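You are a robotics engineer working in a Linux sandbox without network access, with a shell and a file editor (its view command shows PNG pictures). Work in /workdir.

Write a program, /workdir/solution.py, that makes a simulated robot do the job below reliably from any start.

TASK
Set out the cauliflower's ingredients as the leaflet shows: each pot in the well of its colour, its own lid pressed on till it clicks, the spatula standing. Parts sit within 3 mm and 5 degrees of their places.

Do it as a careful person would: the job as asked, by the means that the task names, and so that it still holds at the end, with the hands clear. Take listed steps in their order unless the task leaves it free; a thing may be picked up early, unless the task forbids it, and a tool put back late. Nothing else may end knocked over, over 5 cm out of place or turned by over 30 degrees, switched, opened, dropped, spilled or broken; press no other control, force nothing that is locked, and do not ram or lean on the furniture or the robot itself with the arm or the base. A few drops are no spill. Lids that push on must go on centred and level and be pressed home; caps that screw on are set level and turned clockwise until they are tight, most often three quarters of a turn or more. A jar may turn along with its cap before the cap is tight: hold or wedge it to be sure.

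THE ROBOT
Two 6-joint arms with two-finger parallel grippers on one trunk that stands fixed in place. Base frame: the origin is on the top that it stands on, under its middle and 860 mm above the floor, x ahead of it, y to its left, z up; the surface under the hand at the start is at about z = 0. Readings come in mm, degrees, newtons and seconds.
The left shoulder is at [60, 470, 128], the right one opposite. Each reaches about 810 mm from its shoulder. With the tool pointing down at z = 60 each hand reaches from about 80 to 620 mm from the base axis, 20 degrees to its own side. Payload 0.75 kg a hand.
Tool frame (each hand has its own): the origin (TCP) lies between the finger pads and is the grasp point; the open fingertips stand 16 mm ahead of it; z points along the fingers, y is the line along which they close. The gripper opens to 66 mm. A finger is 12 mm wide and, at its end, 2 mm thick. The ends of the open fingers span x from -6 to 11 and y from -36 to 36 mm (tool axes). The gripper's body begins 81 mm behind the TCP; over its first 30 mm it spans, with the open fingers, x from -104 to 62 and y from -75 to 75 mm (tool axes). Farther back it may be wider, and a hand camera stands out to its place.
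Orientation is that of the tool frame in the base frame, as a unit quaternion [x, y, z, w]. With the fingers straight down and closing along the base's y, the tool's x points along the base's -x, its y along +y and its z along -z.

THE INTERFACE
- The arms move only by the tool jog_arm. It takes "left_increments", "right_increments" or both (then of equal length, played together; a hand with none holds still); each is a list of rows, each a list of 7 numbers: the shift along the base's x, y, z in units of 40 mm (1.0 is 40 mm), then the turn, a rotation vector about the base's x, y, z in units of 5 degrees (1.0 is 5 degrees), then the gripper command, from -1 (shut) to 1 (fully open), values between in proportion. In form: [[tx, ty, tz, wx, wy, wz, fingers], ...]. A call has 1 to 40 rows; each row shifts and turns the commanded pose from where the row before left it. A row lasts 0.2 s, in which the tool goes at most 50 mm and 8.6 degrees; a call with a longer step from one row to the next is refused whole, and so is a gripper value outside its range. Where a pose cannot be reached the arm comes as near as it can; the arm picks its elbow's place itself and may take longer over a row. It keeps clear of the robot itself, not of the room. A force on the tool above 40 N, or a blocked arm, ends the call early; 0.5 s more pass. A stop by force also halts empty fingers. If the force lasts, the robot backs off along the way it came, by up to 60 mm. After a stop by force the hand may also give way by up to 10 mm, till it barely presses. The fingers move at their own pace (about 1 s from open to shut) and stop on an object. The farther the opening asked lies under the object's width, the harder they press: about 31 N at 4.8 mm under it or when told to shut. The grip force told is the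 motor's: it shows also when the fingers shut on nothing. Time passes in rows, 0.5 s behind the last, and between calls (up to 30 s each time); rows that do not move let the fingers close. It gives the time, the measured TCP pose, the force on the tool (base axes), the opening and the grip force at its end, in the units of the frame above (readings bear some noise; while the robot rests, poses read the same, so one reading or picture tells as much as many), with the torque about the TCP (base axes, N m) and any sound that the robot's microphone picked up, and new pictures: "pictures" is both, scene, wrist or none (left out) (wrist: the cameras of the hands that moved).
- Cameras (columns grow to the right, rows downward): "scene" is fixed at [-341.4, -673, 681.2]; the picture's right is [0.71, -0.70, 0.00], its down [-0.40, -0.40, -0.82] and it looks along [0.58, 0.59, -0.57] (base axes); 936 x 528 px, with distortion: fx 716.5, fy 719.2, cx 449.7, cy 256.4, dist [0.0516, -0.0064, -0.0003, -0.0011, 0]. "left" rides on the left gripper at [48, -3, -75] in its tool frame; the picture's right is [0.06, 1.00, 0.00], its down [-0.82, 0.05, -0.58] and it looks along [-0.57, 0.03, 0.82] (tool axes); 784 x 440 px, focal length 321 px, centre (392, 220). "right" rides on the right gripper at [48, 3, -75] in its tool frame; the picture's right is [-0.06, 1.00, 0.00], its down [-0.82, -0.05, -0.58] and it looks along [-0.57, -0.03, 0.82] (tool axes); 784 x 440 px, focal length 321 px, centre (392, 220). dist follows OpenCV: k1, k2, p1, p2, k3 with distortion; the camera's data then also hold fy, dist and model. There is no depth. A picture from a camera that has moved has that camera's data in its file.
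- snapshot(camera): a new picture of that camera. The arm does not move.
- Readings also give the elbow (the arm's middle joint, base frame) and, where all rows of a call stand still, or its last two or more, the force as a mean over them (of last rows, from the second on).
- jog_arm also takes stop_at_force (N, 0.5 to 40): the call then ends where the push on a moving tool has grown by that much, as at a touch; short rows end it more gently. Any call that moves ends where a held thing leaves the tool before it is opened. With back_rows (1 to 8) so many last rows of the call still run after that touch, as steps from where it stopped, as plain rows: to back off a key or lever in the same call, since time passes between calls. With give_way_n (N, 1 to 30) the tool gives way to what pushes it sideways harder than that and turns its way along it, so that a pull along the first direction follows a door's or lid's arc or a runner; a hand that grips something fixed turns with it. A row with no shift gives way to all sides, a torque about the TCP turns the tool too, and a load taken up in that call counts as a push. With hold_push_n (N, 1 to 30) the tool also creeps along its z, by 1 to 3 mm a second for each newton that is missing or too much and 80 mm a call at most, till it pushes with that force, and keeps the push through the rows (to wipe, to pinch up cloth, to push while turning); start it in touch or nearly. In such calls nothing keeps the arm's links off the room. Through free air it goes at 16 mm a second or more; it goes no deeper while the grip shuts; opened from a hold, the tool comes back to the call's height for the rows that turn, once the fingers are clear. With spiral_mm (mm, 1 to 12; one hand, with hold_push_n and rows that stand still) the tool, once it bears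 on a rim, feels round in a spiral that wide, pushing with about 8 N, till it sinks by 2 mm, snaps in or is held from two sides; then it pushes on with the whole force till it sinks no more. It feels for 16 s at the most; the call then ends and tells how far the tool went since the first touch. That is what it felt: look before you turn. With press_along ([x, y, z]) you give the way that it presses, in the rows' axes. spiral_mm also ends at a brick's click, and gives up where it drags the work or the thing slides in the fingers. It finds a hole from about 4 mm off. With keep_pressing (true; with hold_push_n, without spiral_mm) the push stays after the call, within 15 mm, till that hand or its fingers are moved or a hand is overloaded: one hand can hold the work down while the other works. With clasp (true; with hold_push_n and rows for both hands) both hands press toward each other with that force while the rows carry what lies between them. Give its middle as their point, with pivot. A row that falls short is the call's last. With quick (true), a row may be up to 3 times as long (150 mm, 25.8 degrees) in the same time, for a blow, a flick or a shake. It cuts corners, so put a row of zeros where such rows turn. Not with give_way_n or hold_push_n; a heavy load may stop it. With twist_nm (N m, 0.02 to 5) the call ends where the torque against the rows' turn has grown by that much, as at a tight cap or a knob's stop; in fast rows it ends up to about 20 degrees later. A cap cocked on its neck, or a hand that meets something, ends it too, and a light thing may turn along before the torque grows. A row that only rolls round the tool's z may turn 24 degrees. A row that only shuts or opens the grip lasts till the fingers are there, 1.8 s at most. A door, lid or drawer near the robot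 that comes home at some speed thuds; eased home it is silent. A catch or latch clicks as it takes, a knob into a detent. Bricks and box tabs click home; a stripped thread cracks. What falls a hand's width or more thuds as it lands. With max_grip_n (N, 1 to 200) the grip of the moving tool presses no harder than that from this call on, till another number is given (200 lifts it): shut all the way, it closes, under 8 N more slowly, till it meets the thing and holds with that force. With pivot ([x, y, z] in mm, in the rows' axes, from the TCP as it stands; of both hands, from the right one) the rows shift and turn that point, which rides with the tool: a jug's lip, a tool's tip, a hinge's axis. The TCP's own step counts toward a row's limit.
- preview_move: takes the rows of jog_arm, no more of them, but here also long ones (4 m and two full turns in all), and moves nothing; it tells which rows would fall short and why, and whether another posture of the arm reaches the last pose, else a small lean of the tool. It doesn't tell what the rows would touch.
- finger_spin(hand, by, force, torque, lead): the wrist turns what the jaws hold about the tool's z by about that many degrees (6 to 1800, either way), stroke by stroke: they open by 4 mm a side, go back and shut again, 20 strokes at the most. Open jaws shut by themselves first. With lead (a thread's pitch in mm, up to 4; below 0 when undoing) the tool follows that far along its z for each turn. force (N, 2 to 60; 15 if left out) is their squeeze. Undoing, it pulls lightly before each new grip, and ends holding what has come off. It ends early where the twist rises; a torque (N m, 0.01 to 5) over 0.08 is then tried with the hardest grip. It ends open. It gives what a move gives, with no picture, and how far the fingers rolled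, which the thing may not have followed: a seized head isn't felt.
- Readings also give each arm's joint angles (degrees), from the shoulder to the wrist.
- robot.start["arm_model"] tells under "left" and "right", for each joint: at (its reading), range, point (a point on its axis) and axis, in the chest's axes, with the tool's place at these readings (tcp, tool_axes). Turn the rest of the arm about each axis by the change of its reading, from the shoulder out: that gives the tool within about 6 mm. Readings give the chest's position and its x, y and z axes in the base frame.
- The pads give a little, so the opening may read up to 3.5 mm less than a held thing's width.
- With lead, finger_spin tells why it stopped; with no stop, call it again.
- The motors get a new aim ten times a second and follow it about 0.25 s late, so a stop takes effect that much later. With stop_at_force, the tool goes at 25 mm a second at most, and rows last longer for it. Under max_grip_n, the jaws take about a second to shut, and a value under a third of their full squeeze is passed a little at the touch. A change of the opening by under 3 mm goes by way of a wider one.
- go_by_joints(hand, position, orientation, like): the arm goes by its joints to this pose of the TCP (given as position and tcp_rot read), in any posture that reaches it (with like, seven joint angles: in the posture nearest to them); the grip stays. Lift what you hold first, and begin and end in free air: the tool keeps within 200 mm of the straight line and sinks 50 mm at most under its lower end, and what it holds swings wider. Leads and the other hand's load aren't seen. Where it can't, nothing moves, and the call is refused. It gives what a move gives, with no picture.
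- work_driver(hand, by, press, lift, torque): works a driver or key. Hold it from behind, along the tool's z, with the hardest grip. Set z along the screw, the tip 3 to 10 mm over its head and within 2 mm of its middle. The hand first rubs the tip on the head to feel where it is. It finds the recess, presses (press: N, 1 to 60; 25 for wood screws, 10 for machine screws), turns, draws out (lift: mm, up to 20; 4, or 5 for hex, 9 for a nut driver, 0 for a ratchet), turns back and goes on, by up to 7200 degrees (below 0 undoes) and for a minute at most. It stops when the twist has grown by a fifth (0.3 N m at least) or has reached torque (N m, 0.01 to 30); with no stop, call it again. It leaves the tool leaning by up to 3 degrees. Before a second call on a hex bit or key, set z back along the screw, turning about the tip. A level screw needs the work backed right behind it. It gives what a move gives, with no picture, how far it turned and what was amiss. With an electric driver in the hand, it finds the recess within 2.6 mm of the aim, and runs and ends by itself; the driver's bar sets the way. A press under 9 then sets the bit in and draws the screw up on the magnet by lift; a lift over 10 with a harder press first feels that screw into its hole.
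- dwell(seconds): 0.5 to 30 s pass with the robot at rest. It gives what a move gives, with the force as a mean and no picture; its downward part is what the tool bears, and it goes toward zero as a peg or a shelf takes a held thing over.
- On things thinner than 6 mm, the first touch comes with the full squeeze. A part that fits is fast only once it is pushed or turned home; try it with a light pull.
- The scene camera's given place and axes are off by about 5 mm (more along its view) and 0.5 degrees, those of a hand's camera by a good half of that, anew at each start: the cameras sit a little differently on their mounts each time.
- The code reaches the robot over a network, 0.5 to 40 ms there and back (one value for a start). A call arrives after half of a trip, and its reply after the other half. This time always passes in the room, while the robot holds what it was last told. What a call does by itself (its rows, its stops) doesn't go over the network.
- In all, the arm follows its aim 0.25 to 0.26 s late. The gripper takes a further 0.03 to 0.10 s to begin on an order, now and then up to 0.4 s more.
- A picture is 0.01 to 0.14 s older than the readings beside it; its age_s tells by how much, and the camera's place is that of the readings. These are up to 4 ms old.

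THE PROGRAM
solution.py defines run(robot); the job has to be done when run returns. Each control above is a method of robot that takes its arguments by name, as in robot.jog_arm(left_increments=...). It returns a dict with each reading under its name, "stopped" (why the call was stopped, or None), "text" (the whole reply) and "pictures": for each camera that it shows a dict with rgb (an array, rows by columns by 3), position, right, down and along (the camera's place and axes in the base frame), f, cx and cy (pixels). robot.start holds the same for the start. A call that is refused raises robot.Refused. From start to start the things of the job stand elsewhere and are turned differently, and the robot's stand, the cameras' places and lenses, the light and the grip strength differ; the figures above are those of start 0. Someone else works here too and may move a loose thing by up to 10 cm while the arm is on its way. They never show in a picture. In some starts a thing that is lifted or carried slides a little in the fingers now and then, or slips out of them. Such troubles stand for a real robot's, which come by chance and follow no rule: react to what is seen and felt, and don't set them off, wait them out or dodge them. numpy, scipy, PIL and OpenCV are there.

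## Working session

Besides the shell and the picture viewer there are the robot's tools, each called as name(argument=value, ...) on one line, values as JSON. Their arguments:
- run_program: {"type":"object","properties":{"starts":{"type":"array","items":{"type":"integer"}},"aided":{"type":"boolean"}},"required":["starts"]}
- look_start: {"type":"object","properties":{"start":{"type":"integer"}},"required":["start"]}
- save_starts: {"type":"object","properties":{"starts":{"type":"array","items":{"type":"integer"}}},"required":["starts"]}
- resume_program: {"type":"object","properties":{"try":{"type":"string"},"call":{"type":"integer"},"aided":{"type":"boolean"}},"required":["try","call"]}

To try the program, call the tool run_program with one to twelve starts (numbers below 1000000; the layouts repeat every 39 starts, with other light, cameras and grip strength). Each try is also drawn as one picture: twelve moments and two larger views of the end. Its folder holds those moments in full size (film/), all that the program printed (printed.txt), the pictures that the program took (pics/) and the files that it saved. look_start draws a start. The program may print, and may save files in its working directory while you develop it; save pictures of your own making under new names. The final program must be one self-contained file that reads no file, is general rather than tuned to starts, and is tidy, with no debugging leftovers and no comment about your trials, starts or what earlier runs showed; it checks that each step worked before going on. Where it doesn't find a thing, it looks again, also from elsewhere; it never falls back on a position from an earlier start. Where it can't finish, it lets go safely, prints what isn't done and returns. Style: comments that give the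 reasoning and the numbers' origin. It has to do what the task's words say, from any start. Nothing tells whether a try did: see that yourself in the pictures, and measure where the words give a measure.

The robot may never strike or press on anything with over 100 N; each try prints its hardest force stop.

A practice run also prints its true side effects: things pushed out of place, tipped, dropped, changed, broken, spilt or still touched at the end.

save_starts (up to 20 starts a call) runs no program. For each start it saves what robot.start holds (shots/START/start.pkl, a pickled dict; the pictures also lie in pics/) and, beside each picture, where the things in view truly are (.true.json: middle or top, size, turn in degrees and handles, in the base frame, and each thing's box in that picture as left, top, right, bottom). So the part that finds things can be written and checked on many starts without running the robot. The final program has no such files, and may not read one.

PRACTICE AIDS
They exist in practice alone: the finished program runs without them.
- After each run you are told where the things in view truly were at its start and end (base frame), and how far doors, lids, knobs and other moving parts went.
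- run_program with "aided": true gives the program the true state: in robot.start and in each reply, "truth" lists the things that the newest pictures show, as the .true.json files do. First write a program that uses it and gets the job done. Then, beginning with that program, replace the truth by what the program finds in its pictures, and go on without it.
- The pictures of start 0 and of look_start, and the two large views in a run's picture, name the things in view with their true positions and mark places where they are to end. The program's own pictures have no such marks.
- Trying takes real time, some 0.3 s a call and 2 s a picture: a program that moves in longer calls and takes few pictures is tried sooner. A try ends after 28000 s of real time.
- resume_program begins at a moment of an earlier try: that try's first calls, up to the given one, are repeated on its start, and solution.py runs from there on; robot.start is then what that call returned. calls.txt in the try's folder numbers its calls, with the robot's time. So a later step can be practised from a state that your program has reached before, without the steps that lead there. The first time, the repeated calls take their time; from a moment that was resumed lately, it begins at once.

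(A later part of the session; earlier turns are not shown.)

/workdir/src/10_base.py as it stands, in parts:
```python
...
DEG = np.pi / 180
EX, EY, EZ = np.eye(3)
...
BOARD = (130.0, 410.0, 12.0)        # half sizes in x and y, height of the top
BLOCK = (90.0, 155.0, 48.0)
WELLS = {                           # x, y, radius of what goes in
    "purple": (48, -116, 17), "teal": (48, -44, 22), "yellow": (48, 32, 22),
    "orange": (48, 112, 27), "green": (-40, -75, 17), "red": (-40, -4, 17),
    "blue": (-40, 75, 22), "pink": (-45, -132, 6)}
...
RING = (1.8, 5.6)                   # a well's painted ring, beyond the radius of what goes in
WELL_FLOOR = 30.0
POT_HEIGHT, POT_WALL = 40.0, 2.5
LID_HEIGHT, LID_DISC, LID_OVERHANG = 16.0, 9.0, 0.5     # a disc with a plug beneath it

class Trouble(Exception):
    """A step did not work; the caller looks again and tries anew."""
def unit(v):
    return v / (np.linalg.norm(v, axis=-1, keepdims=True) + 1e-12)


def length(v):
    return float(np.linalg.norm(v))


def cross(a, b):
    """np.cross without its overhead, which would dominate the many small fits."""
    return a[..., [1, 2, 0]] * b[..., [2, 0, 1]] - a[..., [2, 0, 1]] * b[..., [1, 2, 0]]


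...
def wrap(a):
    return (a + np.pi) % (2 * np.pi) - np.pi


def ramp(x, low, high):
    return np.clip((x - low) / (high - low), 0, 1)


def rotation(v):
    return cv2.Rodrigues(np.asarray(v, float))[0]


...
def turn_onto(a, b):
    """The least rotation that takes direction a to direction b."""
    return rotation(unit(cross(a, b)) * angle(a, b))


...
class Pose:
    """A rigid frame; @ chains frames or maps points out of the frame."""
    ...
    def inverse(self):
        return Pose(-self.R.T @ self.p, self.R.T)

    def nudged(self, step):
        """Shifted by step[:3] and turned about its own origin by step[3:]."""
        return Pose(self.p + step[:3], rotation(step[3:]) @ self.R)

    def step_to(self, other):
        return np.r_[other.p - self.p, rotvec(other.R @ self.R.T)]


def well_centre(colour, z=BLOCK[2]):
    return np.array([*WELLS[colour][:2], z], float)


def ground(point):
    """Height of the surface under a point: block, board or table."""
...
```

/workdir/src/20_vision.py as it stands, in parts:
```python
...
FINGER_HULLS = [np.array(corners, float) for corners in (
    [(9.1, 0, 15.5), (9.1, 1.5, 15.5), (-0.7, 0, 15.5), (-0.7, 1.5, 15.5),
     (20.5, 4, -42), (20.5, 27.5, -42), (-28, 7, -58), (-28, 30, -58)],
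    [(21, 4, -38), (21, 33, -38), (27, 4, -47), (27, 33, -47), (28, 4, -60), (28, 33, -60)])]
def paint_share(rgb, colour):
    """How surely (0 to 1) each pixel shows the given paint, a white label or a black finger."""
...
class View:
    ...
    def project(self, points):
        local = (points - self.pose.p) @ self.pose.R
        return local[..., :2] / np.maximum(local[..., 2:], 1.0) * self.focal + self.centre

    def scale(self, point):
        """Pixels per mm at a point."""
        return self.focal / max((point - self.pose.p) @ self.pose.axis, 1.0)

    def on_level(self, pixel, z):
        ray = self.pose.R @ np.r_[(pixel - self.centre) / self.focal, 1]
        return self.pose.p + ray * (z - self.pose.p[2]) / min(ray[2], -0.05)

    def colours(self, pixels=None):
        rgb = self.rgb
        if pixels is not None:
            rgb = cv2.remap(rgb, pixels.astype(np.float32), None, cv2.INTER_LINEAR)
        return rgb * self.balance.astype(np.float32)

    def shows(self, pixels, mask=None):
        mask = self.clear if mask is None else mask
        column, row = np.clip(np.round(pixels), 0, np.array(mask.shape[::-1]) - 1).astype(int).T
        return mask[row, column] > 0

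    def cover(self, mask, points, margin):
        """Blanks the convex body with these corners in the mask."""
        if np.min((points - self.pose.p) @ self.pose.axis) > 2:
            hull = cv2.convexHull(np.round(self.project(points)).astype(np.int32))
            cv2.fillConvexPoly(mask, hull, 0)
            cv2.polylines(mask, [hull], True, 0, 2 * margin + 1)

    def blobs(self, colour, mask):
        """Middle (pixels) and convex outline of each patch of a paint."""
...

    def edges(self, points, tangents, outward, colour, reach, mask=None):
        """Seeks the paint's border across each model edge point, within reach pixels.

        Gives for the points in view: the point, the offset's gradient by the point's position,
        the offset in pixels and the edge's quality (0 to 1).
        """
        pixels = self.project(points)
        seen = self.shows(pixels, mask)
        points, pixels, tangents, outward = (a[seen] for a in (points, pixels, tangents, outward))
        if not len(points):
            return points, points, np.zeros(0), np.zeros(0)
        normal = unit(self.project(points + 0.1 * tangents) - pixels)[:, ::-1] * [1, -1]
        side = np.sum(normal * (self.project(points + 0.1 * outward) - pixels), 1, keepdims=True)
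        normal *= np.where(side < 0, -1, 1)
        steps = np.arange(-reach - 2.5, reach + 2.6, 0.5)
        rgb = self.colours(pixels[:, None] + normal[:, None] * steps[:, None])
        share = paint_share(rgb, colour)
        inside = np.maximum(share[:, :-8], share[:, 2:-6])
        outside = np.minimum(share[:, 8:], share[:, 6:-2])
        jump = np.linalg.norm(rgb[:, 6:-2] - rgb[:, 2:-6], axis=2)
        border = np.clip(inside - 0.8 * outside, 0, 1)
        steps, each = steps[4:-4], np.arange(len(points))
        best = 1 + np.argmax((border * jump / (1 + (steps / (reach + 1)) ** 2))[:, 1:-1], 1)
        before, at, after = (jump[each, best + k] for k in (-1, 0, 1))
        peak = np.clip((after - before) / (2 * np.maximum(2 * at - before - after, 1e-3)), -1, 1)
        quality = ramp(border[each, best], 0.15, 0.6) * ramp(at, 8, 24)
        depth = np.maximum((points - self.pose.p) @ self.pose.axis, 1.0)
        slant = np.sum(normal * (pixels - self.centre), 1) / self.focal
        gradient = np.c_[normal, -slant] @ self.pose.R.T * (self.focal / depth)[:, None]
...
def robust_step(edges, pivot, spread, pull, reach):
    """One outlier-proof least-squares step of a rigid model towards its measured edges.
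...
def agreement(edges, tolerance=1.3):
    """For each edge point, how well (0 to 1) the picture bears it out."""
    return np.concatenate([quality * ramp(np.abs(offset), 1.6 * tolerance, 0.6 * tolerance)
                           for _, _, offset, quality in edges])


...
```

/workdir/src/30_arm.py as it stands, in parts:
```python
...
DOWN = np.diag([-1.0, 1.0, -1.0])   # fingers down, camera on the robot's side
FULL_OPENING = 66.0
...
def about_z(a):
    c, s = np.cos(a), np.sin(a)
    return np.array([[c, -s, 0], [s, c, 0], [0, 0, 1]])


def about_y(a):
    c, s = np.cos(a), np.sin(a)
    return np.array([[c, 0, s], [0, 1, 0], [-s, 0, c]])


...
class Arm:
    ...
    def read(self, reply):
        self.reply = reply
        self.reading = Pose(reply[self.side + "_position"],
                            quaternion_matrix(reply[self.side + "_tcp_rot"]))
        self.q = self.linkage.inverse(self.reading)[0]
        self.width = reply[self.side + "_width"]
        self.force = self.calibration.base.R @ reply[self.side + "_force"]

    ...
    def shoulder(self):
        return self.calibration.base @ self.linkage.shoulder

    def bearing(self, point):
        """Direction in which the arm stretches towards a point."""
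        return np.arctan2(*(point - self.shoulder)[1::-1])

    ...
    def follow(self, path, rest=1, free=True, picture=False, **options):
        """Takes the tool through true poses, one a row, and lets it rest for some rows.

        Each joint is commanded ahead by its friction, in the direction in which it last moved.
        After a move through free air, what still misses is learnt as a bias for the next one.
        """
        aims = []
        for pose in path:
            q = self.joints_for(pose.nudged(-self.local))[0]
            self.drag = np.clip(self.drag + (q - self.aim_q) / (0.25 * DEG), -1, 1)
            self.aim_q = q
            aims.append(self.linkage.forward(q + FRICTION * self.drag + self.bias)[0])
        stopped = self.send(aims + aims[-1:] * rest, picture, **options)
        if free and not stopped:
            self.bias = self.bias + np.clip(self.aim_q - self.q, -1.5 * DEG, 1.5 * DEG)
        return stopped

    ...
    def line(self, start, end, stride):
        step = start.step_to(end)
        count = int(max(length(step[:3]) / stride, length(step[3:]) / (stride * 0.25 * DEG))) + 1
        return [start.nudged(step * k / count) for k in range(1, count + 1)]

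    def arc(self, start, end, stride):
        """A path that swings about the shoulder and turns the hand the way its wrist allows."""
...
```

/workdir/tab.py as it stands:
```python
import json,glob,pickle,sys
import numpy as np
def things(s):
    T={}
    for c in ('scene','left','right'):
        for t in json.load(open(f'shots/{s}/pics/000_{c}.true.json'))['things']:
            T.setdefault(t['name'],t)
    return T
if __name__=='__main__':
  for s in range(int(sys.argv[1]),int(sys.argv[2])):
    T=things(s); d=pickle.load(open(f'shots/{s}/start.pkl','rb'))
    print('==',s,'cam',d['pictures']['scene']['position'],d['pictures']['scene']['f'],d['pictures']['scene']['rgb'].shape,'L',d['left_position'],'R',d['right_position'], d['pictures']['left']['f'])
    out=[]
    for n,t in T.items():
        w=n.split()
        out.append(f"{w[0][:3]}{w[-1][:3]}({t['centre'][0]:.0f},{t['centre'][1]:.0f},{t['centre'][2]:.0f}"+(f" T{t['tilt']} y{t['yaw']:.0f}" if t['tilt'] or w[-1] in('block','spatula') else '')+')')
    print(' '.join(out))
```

View /workdir/pics/a.png

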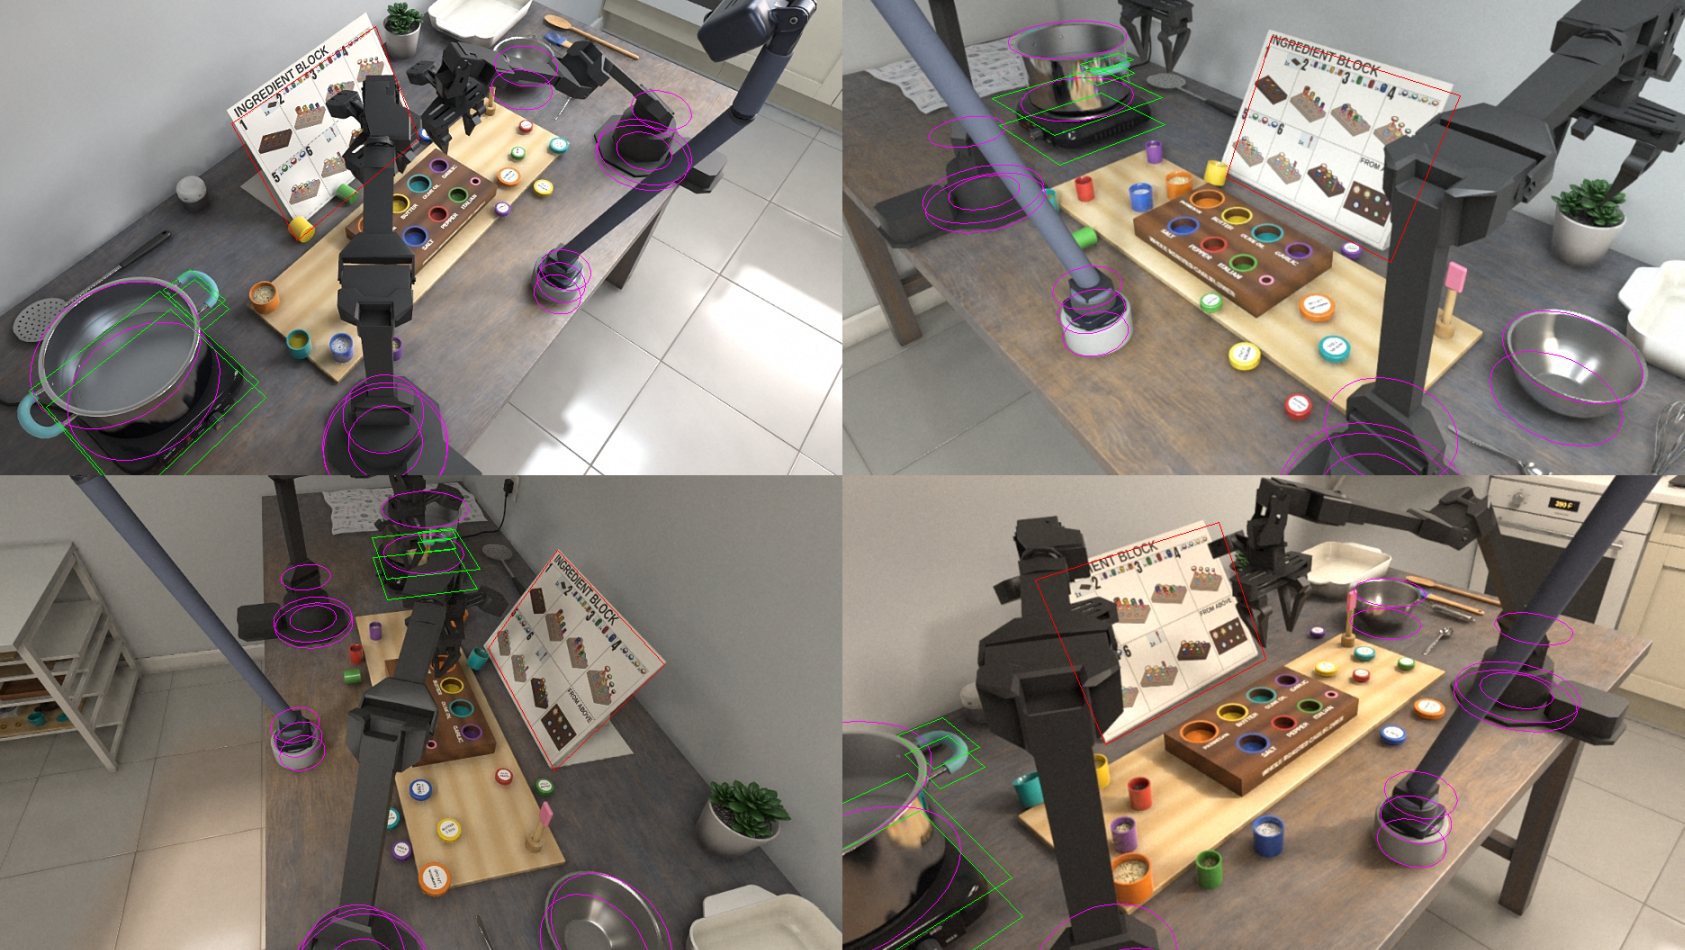

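```bash
cd /workdir; python3 -c "
from tab import *
for s in range(40):
    T=things(s); sp=T['pink mini spatula']['centre']
    for n in('ingredient leaflet','small mixing bowl','steel pot'):
        if n in T: print(s,n[:14],np.array(T[n]['centre'])-[sp[0]-85,sp[1]+370,0],T[n]['yaw'],end='; ')
"; cd src
python3 - <<'E'
import re
s=open('10_base.py').read()
s=s.replace("POT_HEIGHT, POT_WALL = 40.0, 2.5\nLID_HEIGHT, LID_DISC, LID_OVERHANG = 16.0, 9.0, 0.5     # a disc with a plug beneath it",
"POT_HEIGHT, POT_WALL = 40.0, 3.0\nLID_HEIGHT, LID_DISC = 16.0, 10.0   # a disc with a plug beneath it\nLID_OVERHANG, LID_LABEL = 0.5, 0.722    # the label's radius is a share of the lid's")
open('10_base.py','w').write(s)
s=open('20_vision.py').read()
s=s.replace("def edges(self, points, tangents, outward, colour, reach, mask=None):","def edges(self, points, tangents, outward, colour, reach, mask=None, crease=0.0):")
s=s.replace("""        Gives for the points in view: the point,""","""        A crease may have the same paint on both sides. Gives for the points in view: the point,""")
s=s.replace("""the offset's gradient by the point's position,
        the offset in""","""
        the offset's gradient by the point's position, the offset in""").replace("the point, \n","the point,\n").replace(" pixels and the edge's quality (0 to 1)."," pixels and the edge's quality.")
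s=s.replace("""        points, pixels, tangents, outward = (a[seen] for a in (points, pixels, tangents, outward))
""","""        points, pixels, tangents, outward = (a[seen] for a in (points, pixels, tangents, outward))
        contrast = (0.8 - 0.45 * (crease + np.zeros(len(seen))))[seen, None]
""").replace("inside - 0.8 * outside","inside - contrast * outside")
open('20_vision.py','w').write(s)
s=open('30_arm.py').read()
s=s.replace("""            self.bias = self.bias + np.clip(self.aim_q - self.q, -1.5 * DEG, 1.5 * DEG)
""","""            self.bias = self.bias + np.clip(self.aim_q - self.q, -2.5 * DEG, 2.5 * DEG)
            self.aim_q = self.q
""")
open('30_arm.py','w').write(s)
E
cat > 40_parts.py <<'E'
# ------------------------------------------------------------------------------------- parts


def upright(top, axis=EZ):
    """The pose of a round part whose top lies at a point."""
    return Pose(top, turn_onto(EZ, axis) if axis[2] > -0.999 else DOWN)


class Part:
    """A pot or a lid. Its frame lies in the middle of its top, with z out of the top."""

    def __init__(self, kind, colour):
        self.kind, self.colour, self.name = kind, colour, f"{colour} {kind}"
        is_lid = kind == "lid"
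        self.radius = WELLS[colour][2] + LID_OVERHANG * is_lid
        self.height = LID_HEIGHT if is_lid else POT_HEIGHT
        self.side = LID_DISC if is_lid else POT_HEIGHT      # height of the full-width cylinder
        self.home = upright(well_centre(colour, WELL_FLOOR + POT_HEIGHT + LID_DISC * is_lid))
        self.pose, self.placed = None, False
        self.sightings = []     # views that show it where it now is
        rim = spokes(EZ, 20)
        self.shape = np.vstack([rim * self.radius, rim * self.radius - self.side * EZ]
                               + [rim * (self.radius - 4) - self.height * EZ] * is_lid)

    def middle(self, pose=None):
        return (pose or self.pose) @ (-self.height / 2 * EZ)

    def resting(self, middle, axis):
        """The pose with this axis that stands on whatever surface is under its lowest point."""
        pose = upright(middle + axis * self.height / 2, axis)
        corners = pose @ self.shape
        return pose + EZ * max(ground(c) - c[2] for c in corners[corners[:, 2] < corners[:, 2].min() + 1])

    def edges(self, view, pose, reach, mask=None):
        """Measures the outline, the rim, and the label's or the filling's border."""
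        axis, r, eye = pose.axis, self.radius, view.pose.p - pose.p
        out = spokes(axis, 40)
        along, facing = cross(axis, out), out @ eye > r
        top_seen, foot_seen = axis @ eye > 0, axis @ eye < -self.side
        chamfer = 0.5 * (self.kind == "lid")
        sets = []
        for depth, seen, way in ((chamfer, top_seen, axis), (self.side, foot_seen, -axis)):
            keep = facing | seen
            outward = out if seen else np.tile(way, (len(out), 1))
            sets.append((r * out[keep] - depth * axis, along[keep], outward[keep], facing[keep] & seen))
        if top_seen:
            # Beyond a pot's far inner edge lies its inner wall, which shows no clear border.
            keep = (out @ eye > r - POT_WALL) | (self.kind == "lid")
            inner = r * LID_LABEL if self.kind == "lid" else r - POT_WALL
            sets.append((inner * out[keep], along[keep], -out[keep], np.zeros(keep.sum())))
        level = eye - (eye @ axis) * axis
        if length(level) > 1.3 * r:
            depths = np.arange(3, self.side - 1, 4)[:, None] * axis
            for sign in (-1, 1):
                flank = rotation(sign * np.arccos(r / length(level)) * axis) @ unit(level)
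                sets.append((r * flank - depths, np.tile(axis, (len(depths), 1)),
                             np.tile(flank, (len(depths), 1)), np.zeros(len(depths))))
        points, tangents, outward, crease = (np.concatenate(a) for a in zip(*sets))
        return view.edges(pose.p + points, tangents, outward, self.colour, reach, mask, crease)

    def face_agreement(self, view, pose):
        """How well the end that faces the camera looks as it should; None if it is edge-on."""
        eye = unit(view.pose.p - pose.p)
        steep = eye @ pose.axis
        if abs(steep) < 0.35 or (self.kind == "pot" and 0 < steep < 0.7):
            return None
        centre = pose.p if steep > 0 else pose.p - self.height * pose.axis
        if self.kind == "pot" and steep > 0:    # the filling shows behind the near rim
            centre = centre + 0.3 * self.radius * (eye - steep * pose.axis)
        pixels = view.project(centre + spokes(pose.axis, 12) * self.radius
                              * (0.6 if self.kind == "lid" else 0.3))
        pixels = pixels[view.shows(pixels)]
        if len(pixels) < 6:
            return None
        rgb = view.colours(pixels[None])
        painted = paint_share(rgb, self.colour).mean()
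        if steep < 0:
            return painted
        if self.kind == "lid":
            return min(1.0, 1.2 * paint_share(rgb, "white").mean())
        return 0.8 if self.colour == "yellow" else 1 - painted      # butter is yellow itself

    def fit(self, views, pose, shift, turn, reach_mm):
        """Fits the pose to the views, expecting it to be off by about shift and turn."""
        expected, spread = pose, np.r_[np.ones(3) * shift, np.ones(3) * turn]
        for share in (1, 0.6, 0.3, 0, 0):
            reaches = [int(max(2, min(share * reach_mm * v.scale(pose.p), 30))) for v in views]
            edges = [self.edges(v, pose, reach) for v, reach in zip(views, reaches)]
            pose = pose.nudged(robust_step(edges, pose.p, spread, pose.step_to(expected),
                                           max(reaches))[0])
        return pose

    def merit(self, views, pose):
        """The share of the part's looks that the views bear out; little if little is in view."""
        found, faces = [], []
        for view in views:
            tolerance = max(1.0, 0.45 * view.scale(pose.p))
            found.append(agreement([self.edges(view, pose, int(2 + tolerance))], tolerance))
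            faces.append(self.face_agreement(view, pose))
        found, faces = np.concatenate(found), [f for f in faces if f is not None]
        return found.sum() / max(len(found) + 4, 55) * (0.4 + 0.6 * np.mean(faces or [0.8]))

    def in_sight(self, view, pose=None):
        """The share of the part that lies in the view's clear area."""
        return view.shows(view.project((pose or self.pose) @ self.shape)).mean()

    def settled(self, views, pose):
        """The pose made exact if the part evidently stands or lies flat on a surface."""
        axis = pose.axis
        if abs(axis[2]) > np.cos(8 * DEG):
            axis, turn = EZ * np.sign(axis[2]), 1e-4
        elif self.kind == "pot" and abs(axis[2]) < np.sin(8 * DEG):
            axis, turn = unit(axis * [1, 1, 0]), np.array([1e-4, 1e-4, 0.1])
        else:
            return pose
        flat = self.resting(self.middle(pose), axis)
        if abs(self.middle(flat)[2] - self.middle(pose)[2]) > 6:
            return pose
        flat = self.fit(views, flat, np.array([4, 4, 0.3]), turn, 3)
        return flat if self.merit(views, flat) > self.merit(views, pose) - 0.06 else pose

    def postures(self):
        """Axes from which to start fitting: upright, leaning, lying and upside down."""
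        ring = spokes(EZ, 8)
        leaning = [unit(0.7 * way + EZ) for way in ring[::2]]
        return [EZ] + leaning + (list(ring) if self.kind == "pot" else []) + [-EZ]


def on_table(point):
    """Whether a point lies where parts can be: short of leaflet and wall, hob and bowl."""
    far = 215 if abs(point[1]) < 200 else 330
    return -330 < point[0] < far and -560 < point[1] < 520


def identify(candidates, views, view, pixel):
    """Which of the parts, in which pose, best explains a patch of paint: merit, part, pose."""
    tries = []
    for part in candidates:
        for axis in part.postures():
            middle = view.on_level(pixel, 20)
            for _ in range(2):
                middle = view.on_level(pixel, part.middle(part.resting(middle, axis))[2])
            pose = part.resting(middle, axis)
            pose = part.fit([view], pose, np.array([10, 10, 6]), 0.3, 8)
            tries.append((part.merit([view], pose), part, pose))
    tries.sort(key=lambda t: -t[0])
    judged = []
    for first, part, pose in tries[:5]:
        if first > 0.6 * tries[0][0]:
            seen = [v for v in views if v is view or part.in_sight(v, pose) > 0.7]
            pose = part.settled(seen, part.fit(seen, pose, 6, 0.2, 6))
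            low = (pose @ part.shape)[:, 2].min()
            floats = min(abs(low - z) for z in (0, BOARD[2], BLOCK[2])) > 7
            judged.append((part.merit(seen, pose) - 0.15 * floats - 0.04 * (pose.axis[2] < -0.5),
                           part, pose))
    return max(judged, key=lambda t: t[0], default=(0, None, None))


def detect(parts, colour, views):
    """Seeks the loose parts of a colour in the views. Gives {part: (merit, pose)}."""
    own = [p for p in parts if p.colour == colour]
    loose = [p for p in own if not p.placed]
    patches = []
    for view in views:
        mask = view.clear.copy()
        view.cover(mask, well_centre(colour) + (WELLS[colour][2] + RING[1]) * spokes(EZ, 20), 2)
        for part in own:
            if part.placed:
                view.cover(mask, part.pose @ part.shape, 3)
        for pixel, hull in view.blobs(colour, mask):
            point = view.on_level(pixel, 25)
            size = np.sqrt(cv2.contourArea(hull) / np.pi) / view.scale(point) / WELLS[colour][2]
            if on_table(point) and 0.55 < size < 2.2:
                rim = hull[:, 0] + 4 * unit(hull[:, 0] - pixel)
                patches.append((view.shows(rim, mask).mean() ** 4 * min(size, 1) ** 2
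                                * np.sqrt(view.scale(point)), view, pixel))
    found = {}
    for _, view, pixel in sorted(patches, key=lambda p: -p[0])[:10]:
        if any(merit > 0.6 and length(view.project(part.middle(pose)) - pixel)
               < part.radius * view.scale(pose.p) for part, (merit, pose) in found.items()):
            continue
        merit, part, pose = identify(loose, views, view, pixel)
        if merit > max(0.4, found.get(part, (0,))[0]):
            found[part] = (merit, pose)
    if len(found) == 2:
        worse, better = sorted(found, key=lambda p: found[p][0])
        if length(worse.middle(found[worse][1]) - better.middle(found[better][1])) < worse.radius:
            del found[worse]
    return found


E
cat > 50_plan.py <<'E'
# ---------------------------------------------------------------------------------- planning

# What stands about the board, measured in the station frame and kept out of with a margin.
# Boxes: middle, half sizes. Upright cylinders: x, y, radius, top.
FIXED_BOXES = np.array([[0, 0, 0, *BOARD], [0, 0, 0, *BLOCK],
                        [115, 635, 0, 150, 140, 76],        # hob
                        [115, 490, 184, 55, 40, 20],        # the pan's handle
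                        [-45, -530, 0, 75, 22, 16]], float)     # teaspoon
FIXED_POSTS = np.array([[115, 635, 130, 208], [105, -535, 86, 82],      # pan, bowl
                        [85, -370, 14, 34]], float)                     # the spatula's holder
LEAFLET = (192.0, 220.0, 270.0, 27 * DEG)   # foot, half width, top, lean


def box_points(x, y, z, step):
    """Points on the edges and faces of a box given by its three ranges."""
    axes = [np.linspace(low, high, int(np.ceil((high - low) / step)) + 1) for low, high in (x, y, z)]
    grid = np.stack(np.meshgrid(*axes), -1).reshape(-1, 3)
    return grid[np.any((grid == grid.min(0)) | (grid == grid.max(0)), 1)]


def with_margin(points, margin):
    return np.c_[points, np.zeros(len(points)) + margin]


# The hand in the tool frame as points with the room each wants: rail, camera, bracket, wrist.
HAND_BODY = with_margin(np.vstack([
    box_points((-32, 32), (-75, 75), (-111, -75), 22), box_points((38, 56), (-16, 16), (-90, -68), 18),
    box_points((40, 63), (-16, 16), (-111, -82), 30), box_points((-104, -40), (-24, 24), (-160, -104), 30),
    box_points((-34, 34), (-34, 34), (-230, -135), 48)]), 5)
FINGER_POINTS = np.vstack([
    with_margin((1 - s) * FINGER_HULLS[0][:4] + s * FINGER_HULLS[0][[4, 5, 6, 7]], 1.5 + 3 * s)
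    for s in np.linspace(0, 1, 8)] + [with_margin(FINGER_HULLS[1], 4)])


def hand_points(opening):
    finger = FINGER_POINTS + [0, opening / 2, 0, 0]
    return np.vstack([finger, finger * [1, -1, 1, 1], HAND_BODY])


def outside(*gaps):
    """Distance from a body, given the distances beyond each pair of its faces."""
    gaps = np.array(gaps)
    return np.linalg.norm(np.maximum(gaps, 0), axis=0) + np.minimum(gaps.max(0), 0)


class Room:
    """Everything that a hand has to keep clear of, as things stand now."""

    def __init__(self, calibration, parts, without=()):
        stand = [[*calibration.base.p[:2], 52, 90], [*calibration.base.p[:2], 34, 400]]
        for arm in calibration.arms:    # each arm's foot plate and waist
            stand += [[*arm.shoulder[:2], 108, 24], [*arm.shoulder[:2], 68, 160]]
        self.posts = np.vstack([FIXED_POSTS, stand])
        known = [p for p in parts if p.pose is not None and p not in without]
        self.middles = np.array([p.middle() for p in known]).reshape(-1, 3)
        self.axes = np.array([p.pose.axis for p in known]).reshape(-1, 3)
        self.sizes = np.array([(p.radius + 1, p.height / 2) for p in known]).reshape(-1, 2)

    def distance(self, points):
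        x, y, z = points.T[:, :, None]
        b, c = FIXED_BOXES.T, self.posts.T
        foot, half, top, lean = LEAFLET
        gaps = [z, outside(abs(x - b[0]) - b[3], abs(y - b[1]) - b[4], abs(z - b[2]) - b[5]),
                outside(np.hypot(x - c[0], y - c[1]) - c[2], z - c[3]),
                outside((foot - x) * np.cos(lean) + z * np.sin(lean), abs(y) - half, z - top)]
        offset = points[:, None] - self.middles
        along = np.sum(offset * self.axes, 2)
        across = np.sqrt(np.maximum(np.sum(offset ** 2, 2) - along ** 2, 0))
        gaps.append(outside(across - self.sizes[:, 0], abs(along) - self.sizes[:, 1]))
        return np.hstack(gaps).min(1)

    def clearance(self, pose, points):
        """The least spare room of tool-frame points with margins."""
        return float(np.min(self.distance(pose @ points[:, :3]) - points[:, 3]))

    def route(self, arm, end, points, stride):
        """A path from the arm's pose to the end: up, round the shoulder and down, as low as safe."""
        start = arm.pose
        lows = [(pose @ points[:, :3])[:, 2].min() for pose in (start, end)]
        need = min(6, self.clearance(start, points) - 1, self.clearance(end, points) - 1)
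        ease = min(0, arm.ease(start), arm.ease(end)) - 2 * DEG
        best = (-np.inf, None)
        # The lowest level passes over a loose pot on the board even if it has been moved.
        for level in (64, 92, 120, 155, 200, 250):
            for pull in (0, 40, 90):
                a, b = (pose + EZ * max(0, level - low)
                        + pull * unit((arm.shoulder - pose.p) * [1, 1, 0])
                        for pose, low in zip((start, end), lows))
                over = arm.arc(a, b, stride)
                path = arm.line(start, a, stride * 0.7) + over + arm.line(b, end, stride * 0.7)
                if min(arm.ease(pose) for pose in path) < ease:
                    continue
                spare = min(min(self.clearance(pose, points) for pose in path) - need,
                            min(self.clearance(pose, points) for pose in over) - 6)
                if spare >= 0:
                    return path
                best = max(best, (spare, path), key=lambda t: t[0])
        if best[0] < -8:
            raise Trouble("no clear way for the arm")
        return best[1]


class Grip:
    """A way to hold a part: the fingers close across it, the tool pitched against its axis.

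    A positive pitch leans the tool to its camera's side, as an arm that reaches out does.
    """

    def __init__(self, arm, part, pitch):
        self.arm, self.part, self.pitch = arm, part, pitch
        # Where the pads' middle meets the part's axis. A lid is held with the fingertips just
        # short of its disc's underside, a pot so that they stay above the block at the end.
        pad, depth = ((3.5, 0, 11), 4.5) if part.kind == "lid" else ((3, 0, 8), 10)
        if abs(pitch) > 30 * DEG and part.kind == "pot":
            pad, depth = (3, 0, 9), 14
        R = about_y(np.pi + pitch)
        self.held = Pose(pad + depth * R[:, 2], R)      # the part in the tool frame
        self.opening = min(FULL_OPENING, 2 * part.radius + 16)

    def hands(self, pose, count=16):
        """Tool poses for the part's pose, all round its axis; level closing lines come first."""
        level = cross(EZ, pose.axis)
        first = unit(level) if length(level) > 0.05 else EY
        first = unit(first - (first @ pose.axis) * pose.axis)
        frame = np.column_stack([cross(first, pose.axis), first, pose.axis])
        back = self.held.inverse()
        return [Pose(pose.p, frame @ about_z(k * 2 * np.pi / count)) @ back for k in range(count)]

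    def strain(self, hand):
        """How awkward a tool pose is for the arm; inf if it or the lift from it is out of reach."""
        ease = min(self.arm.ease(hand), self.arm.ease(hand + 25 * EZ))
        if ease < 0 or hand.axis[2] > -0.45:
            return np.inf
        heading = np.arctan2(-hand.R[0, 1], hand.R[1, 1])
        return (0.25 * wrap(heading - self.arm.bearing(hand.p)) ** 2 + 8 * hand.R[2, 1] ** 2
                + 1.5 * (1 + hand.axis[2]) + 0.8 * ramp(ease, 14 * DEG, 0) ** 2)

    def best_hand(self, room, pose, count=16):
        """The least awkward clear tool pose that holds the part at this pose: cost, tool pose."""
        points, best = hand_points(self.opening), (np.inf, None)
        for strain, hand in sorted(((self.strain(h), h) for h in self.hands(pose, count)),
                                   key=lambda t: t[0]):
            if strain >= best[0]:
                break
            spare = room.clearance(hand, points)
            if spare >= 0:
                away = room.clearance(hand + -20 * hand.axis, points)
                if away >= 0:
                    cost = strain + 0.6 * ramp(spare, 3, 0) + 0.5 * ramp(away, 14, 0)
                    best = min(best, (cost, hand), key=lambda t: t[0])
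        return best


class Planner:
    """Chooses the next carry of a part: to its place, or to a spot from which it can get there."""

    # Pitches at which a part is fitted into its place, and at which it is only put down.
    FITTING = np.array([0, 8, 16, 24, -8]) * DEG
    STANDING = np.array([0, 8, 16, 24, -8, -16, -24, 34, -34, 44, -44, 52, -52]) * DEG
    TURNING = np.array([90, -90, 75, -75, 105, -105, 120, -120, 135, -135, 62, -62]) * DEG

    def __init__(self, arms, room, part):
        self.arms, self.room, self.part = arms, room, part
        self.fits = {}

    def picks(self, pose, pitches):
        """All grips that can take the part from this pose, best first: cost, grip, tool pose."""
        found = []
        for arm in self.arms:
            if length(pose.p - arm.shoulder) < 760:
                for pitch in pitches:
                    grip = Grip(arm, self.part, pitch)
                    cost, hand = grip.best_hand(self.room, pose)
                    if hand is not None:
                        found.append((cost, grip, hand))
        return sorted(found, key=lambda t: t[0])

    def direct(self, pose):
        """The best single carry from this pose to the part's place, or None."""
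        plans = []
        for cost, grip, hand in self.picks(pose, self.FITTING):
            key = (grip.arm, grip.pitch)
            if key not in self.fits:
                self.fits[key] = grip.best_hand(self.room, self.part.home, 24)
            if self.fits[key][1] is not None:
                plans.append((cost + self.fits[key][0] + 1.5 * abs(grip.pitch),
                              (grip, hand, self.fits[key][1], None)))
        return min(plans, key=lambda t: t[0])[1] if plans else None

    def spots(self, radius, towards):
        """Free flat spots, roomy ones near a point first."""
        grid = np.array([(x, y, ground((x, y))) for x in range(-220, 111, 15)
                         for y in range(-330, 331, 15)], float)
        wells = np.array(list(WELLS.values()), float)
        free = np.min(np.linalg.norm(grid[:, None, :2] - wells[:, :2], axis=2) - wells[:, 2], 1) - 2
        for half_x, half_y, _ in (BOARD, BLOCK):
            free = np.minimum(free, abs(outside(abs(grid[:, 0]) - half_x, abs(grid[:, 1]) - half_y)))
        around = np.min([self.room.distance(grid + (radius + reach) * way + 15 * EZ) - 15
                         for way in spokes(EZ, 8) for reach in (0, 16)], 0)
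        cost = np.linalg.norm(grid - towards, axis=1) / 200 + ramp(free - radius, 14, 3) - around / 8
        good = np.flatnonzero((free > radius + 3) & (around > -9))
        chosen = []
        for spot in grid[good[np.argsort(cost[good])]]:
            if all(length(spot - other) > 25 for other in chosen):
                chosen.append(spot)
        return chosen

    def relay(self, picks, poses, leads_on):
        """The first of the poses at which a pick can put the part down to good purpose."""
        for pose in poses:
            plans = []
            for cost, grip, hand in picks[:8]:
                more, down = grip.best_hand(self.room, pose)
                if down is not None:
                    plans.append((cost + more, (grip, hand, down, pose)))
            if plans and leads_on(pose):
                return min(plans, key=lambda t: t[0])[1]
        return None

    def plan(self):
        """Gives the grip, the tool's poses at both ends, and the spot (None: the part's place)."""
        part = self.part
        plan = self.direct(part.pose)
        picks = [] if plan else self.picks(part.pose, self.STANDING)
        if picks:
            foot = part.radius - 3 * (part.kind == "lid")
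            near = (part.pose.p + part.home.p) / 2
            plan = self.relay(picks, [part.resting(s, EZ) for s in self.spots(foot, near)], self.direct)
        if not plan and part.kind == "pot":
            # Too far from upright for one swing of the hand: lay it where the hand has room.
            plan = self.relay(
                self.picks(part.pose, self.TURNING),
                (part.resting(s, way) for s in self.spots(28, part.pose.p)[:30] for way in spokes(EZ, 8)),
                lambda pose: any(cost < 1.6 for cost, _, _ in self.picks(pose, self.STANDING[-4:])))
        if not plan:
            raise Trouble(f"no way to take the {part.name} from where it is")
        return plan


E
```

```text
0 small mixing b [ 105. -535.   39.] -90.0; 2 ingredient lea [290.   0. 133.] -90.0; 8 ingredient lea [290.   0. 133.] -90.0; 27 small mixing b [ 105. -535.   39.] -90.0; 37 ingredient lea [290.   0. 133.] -90.0; 39 small mixing b [ 105. -535.   39.] -90.0; 
```

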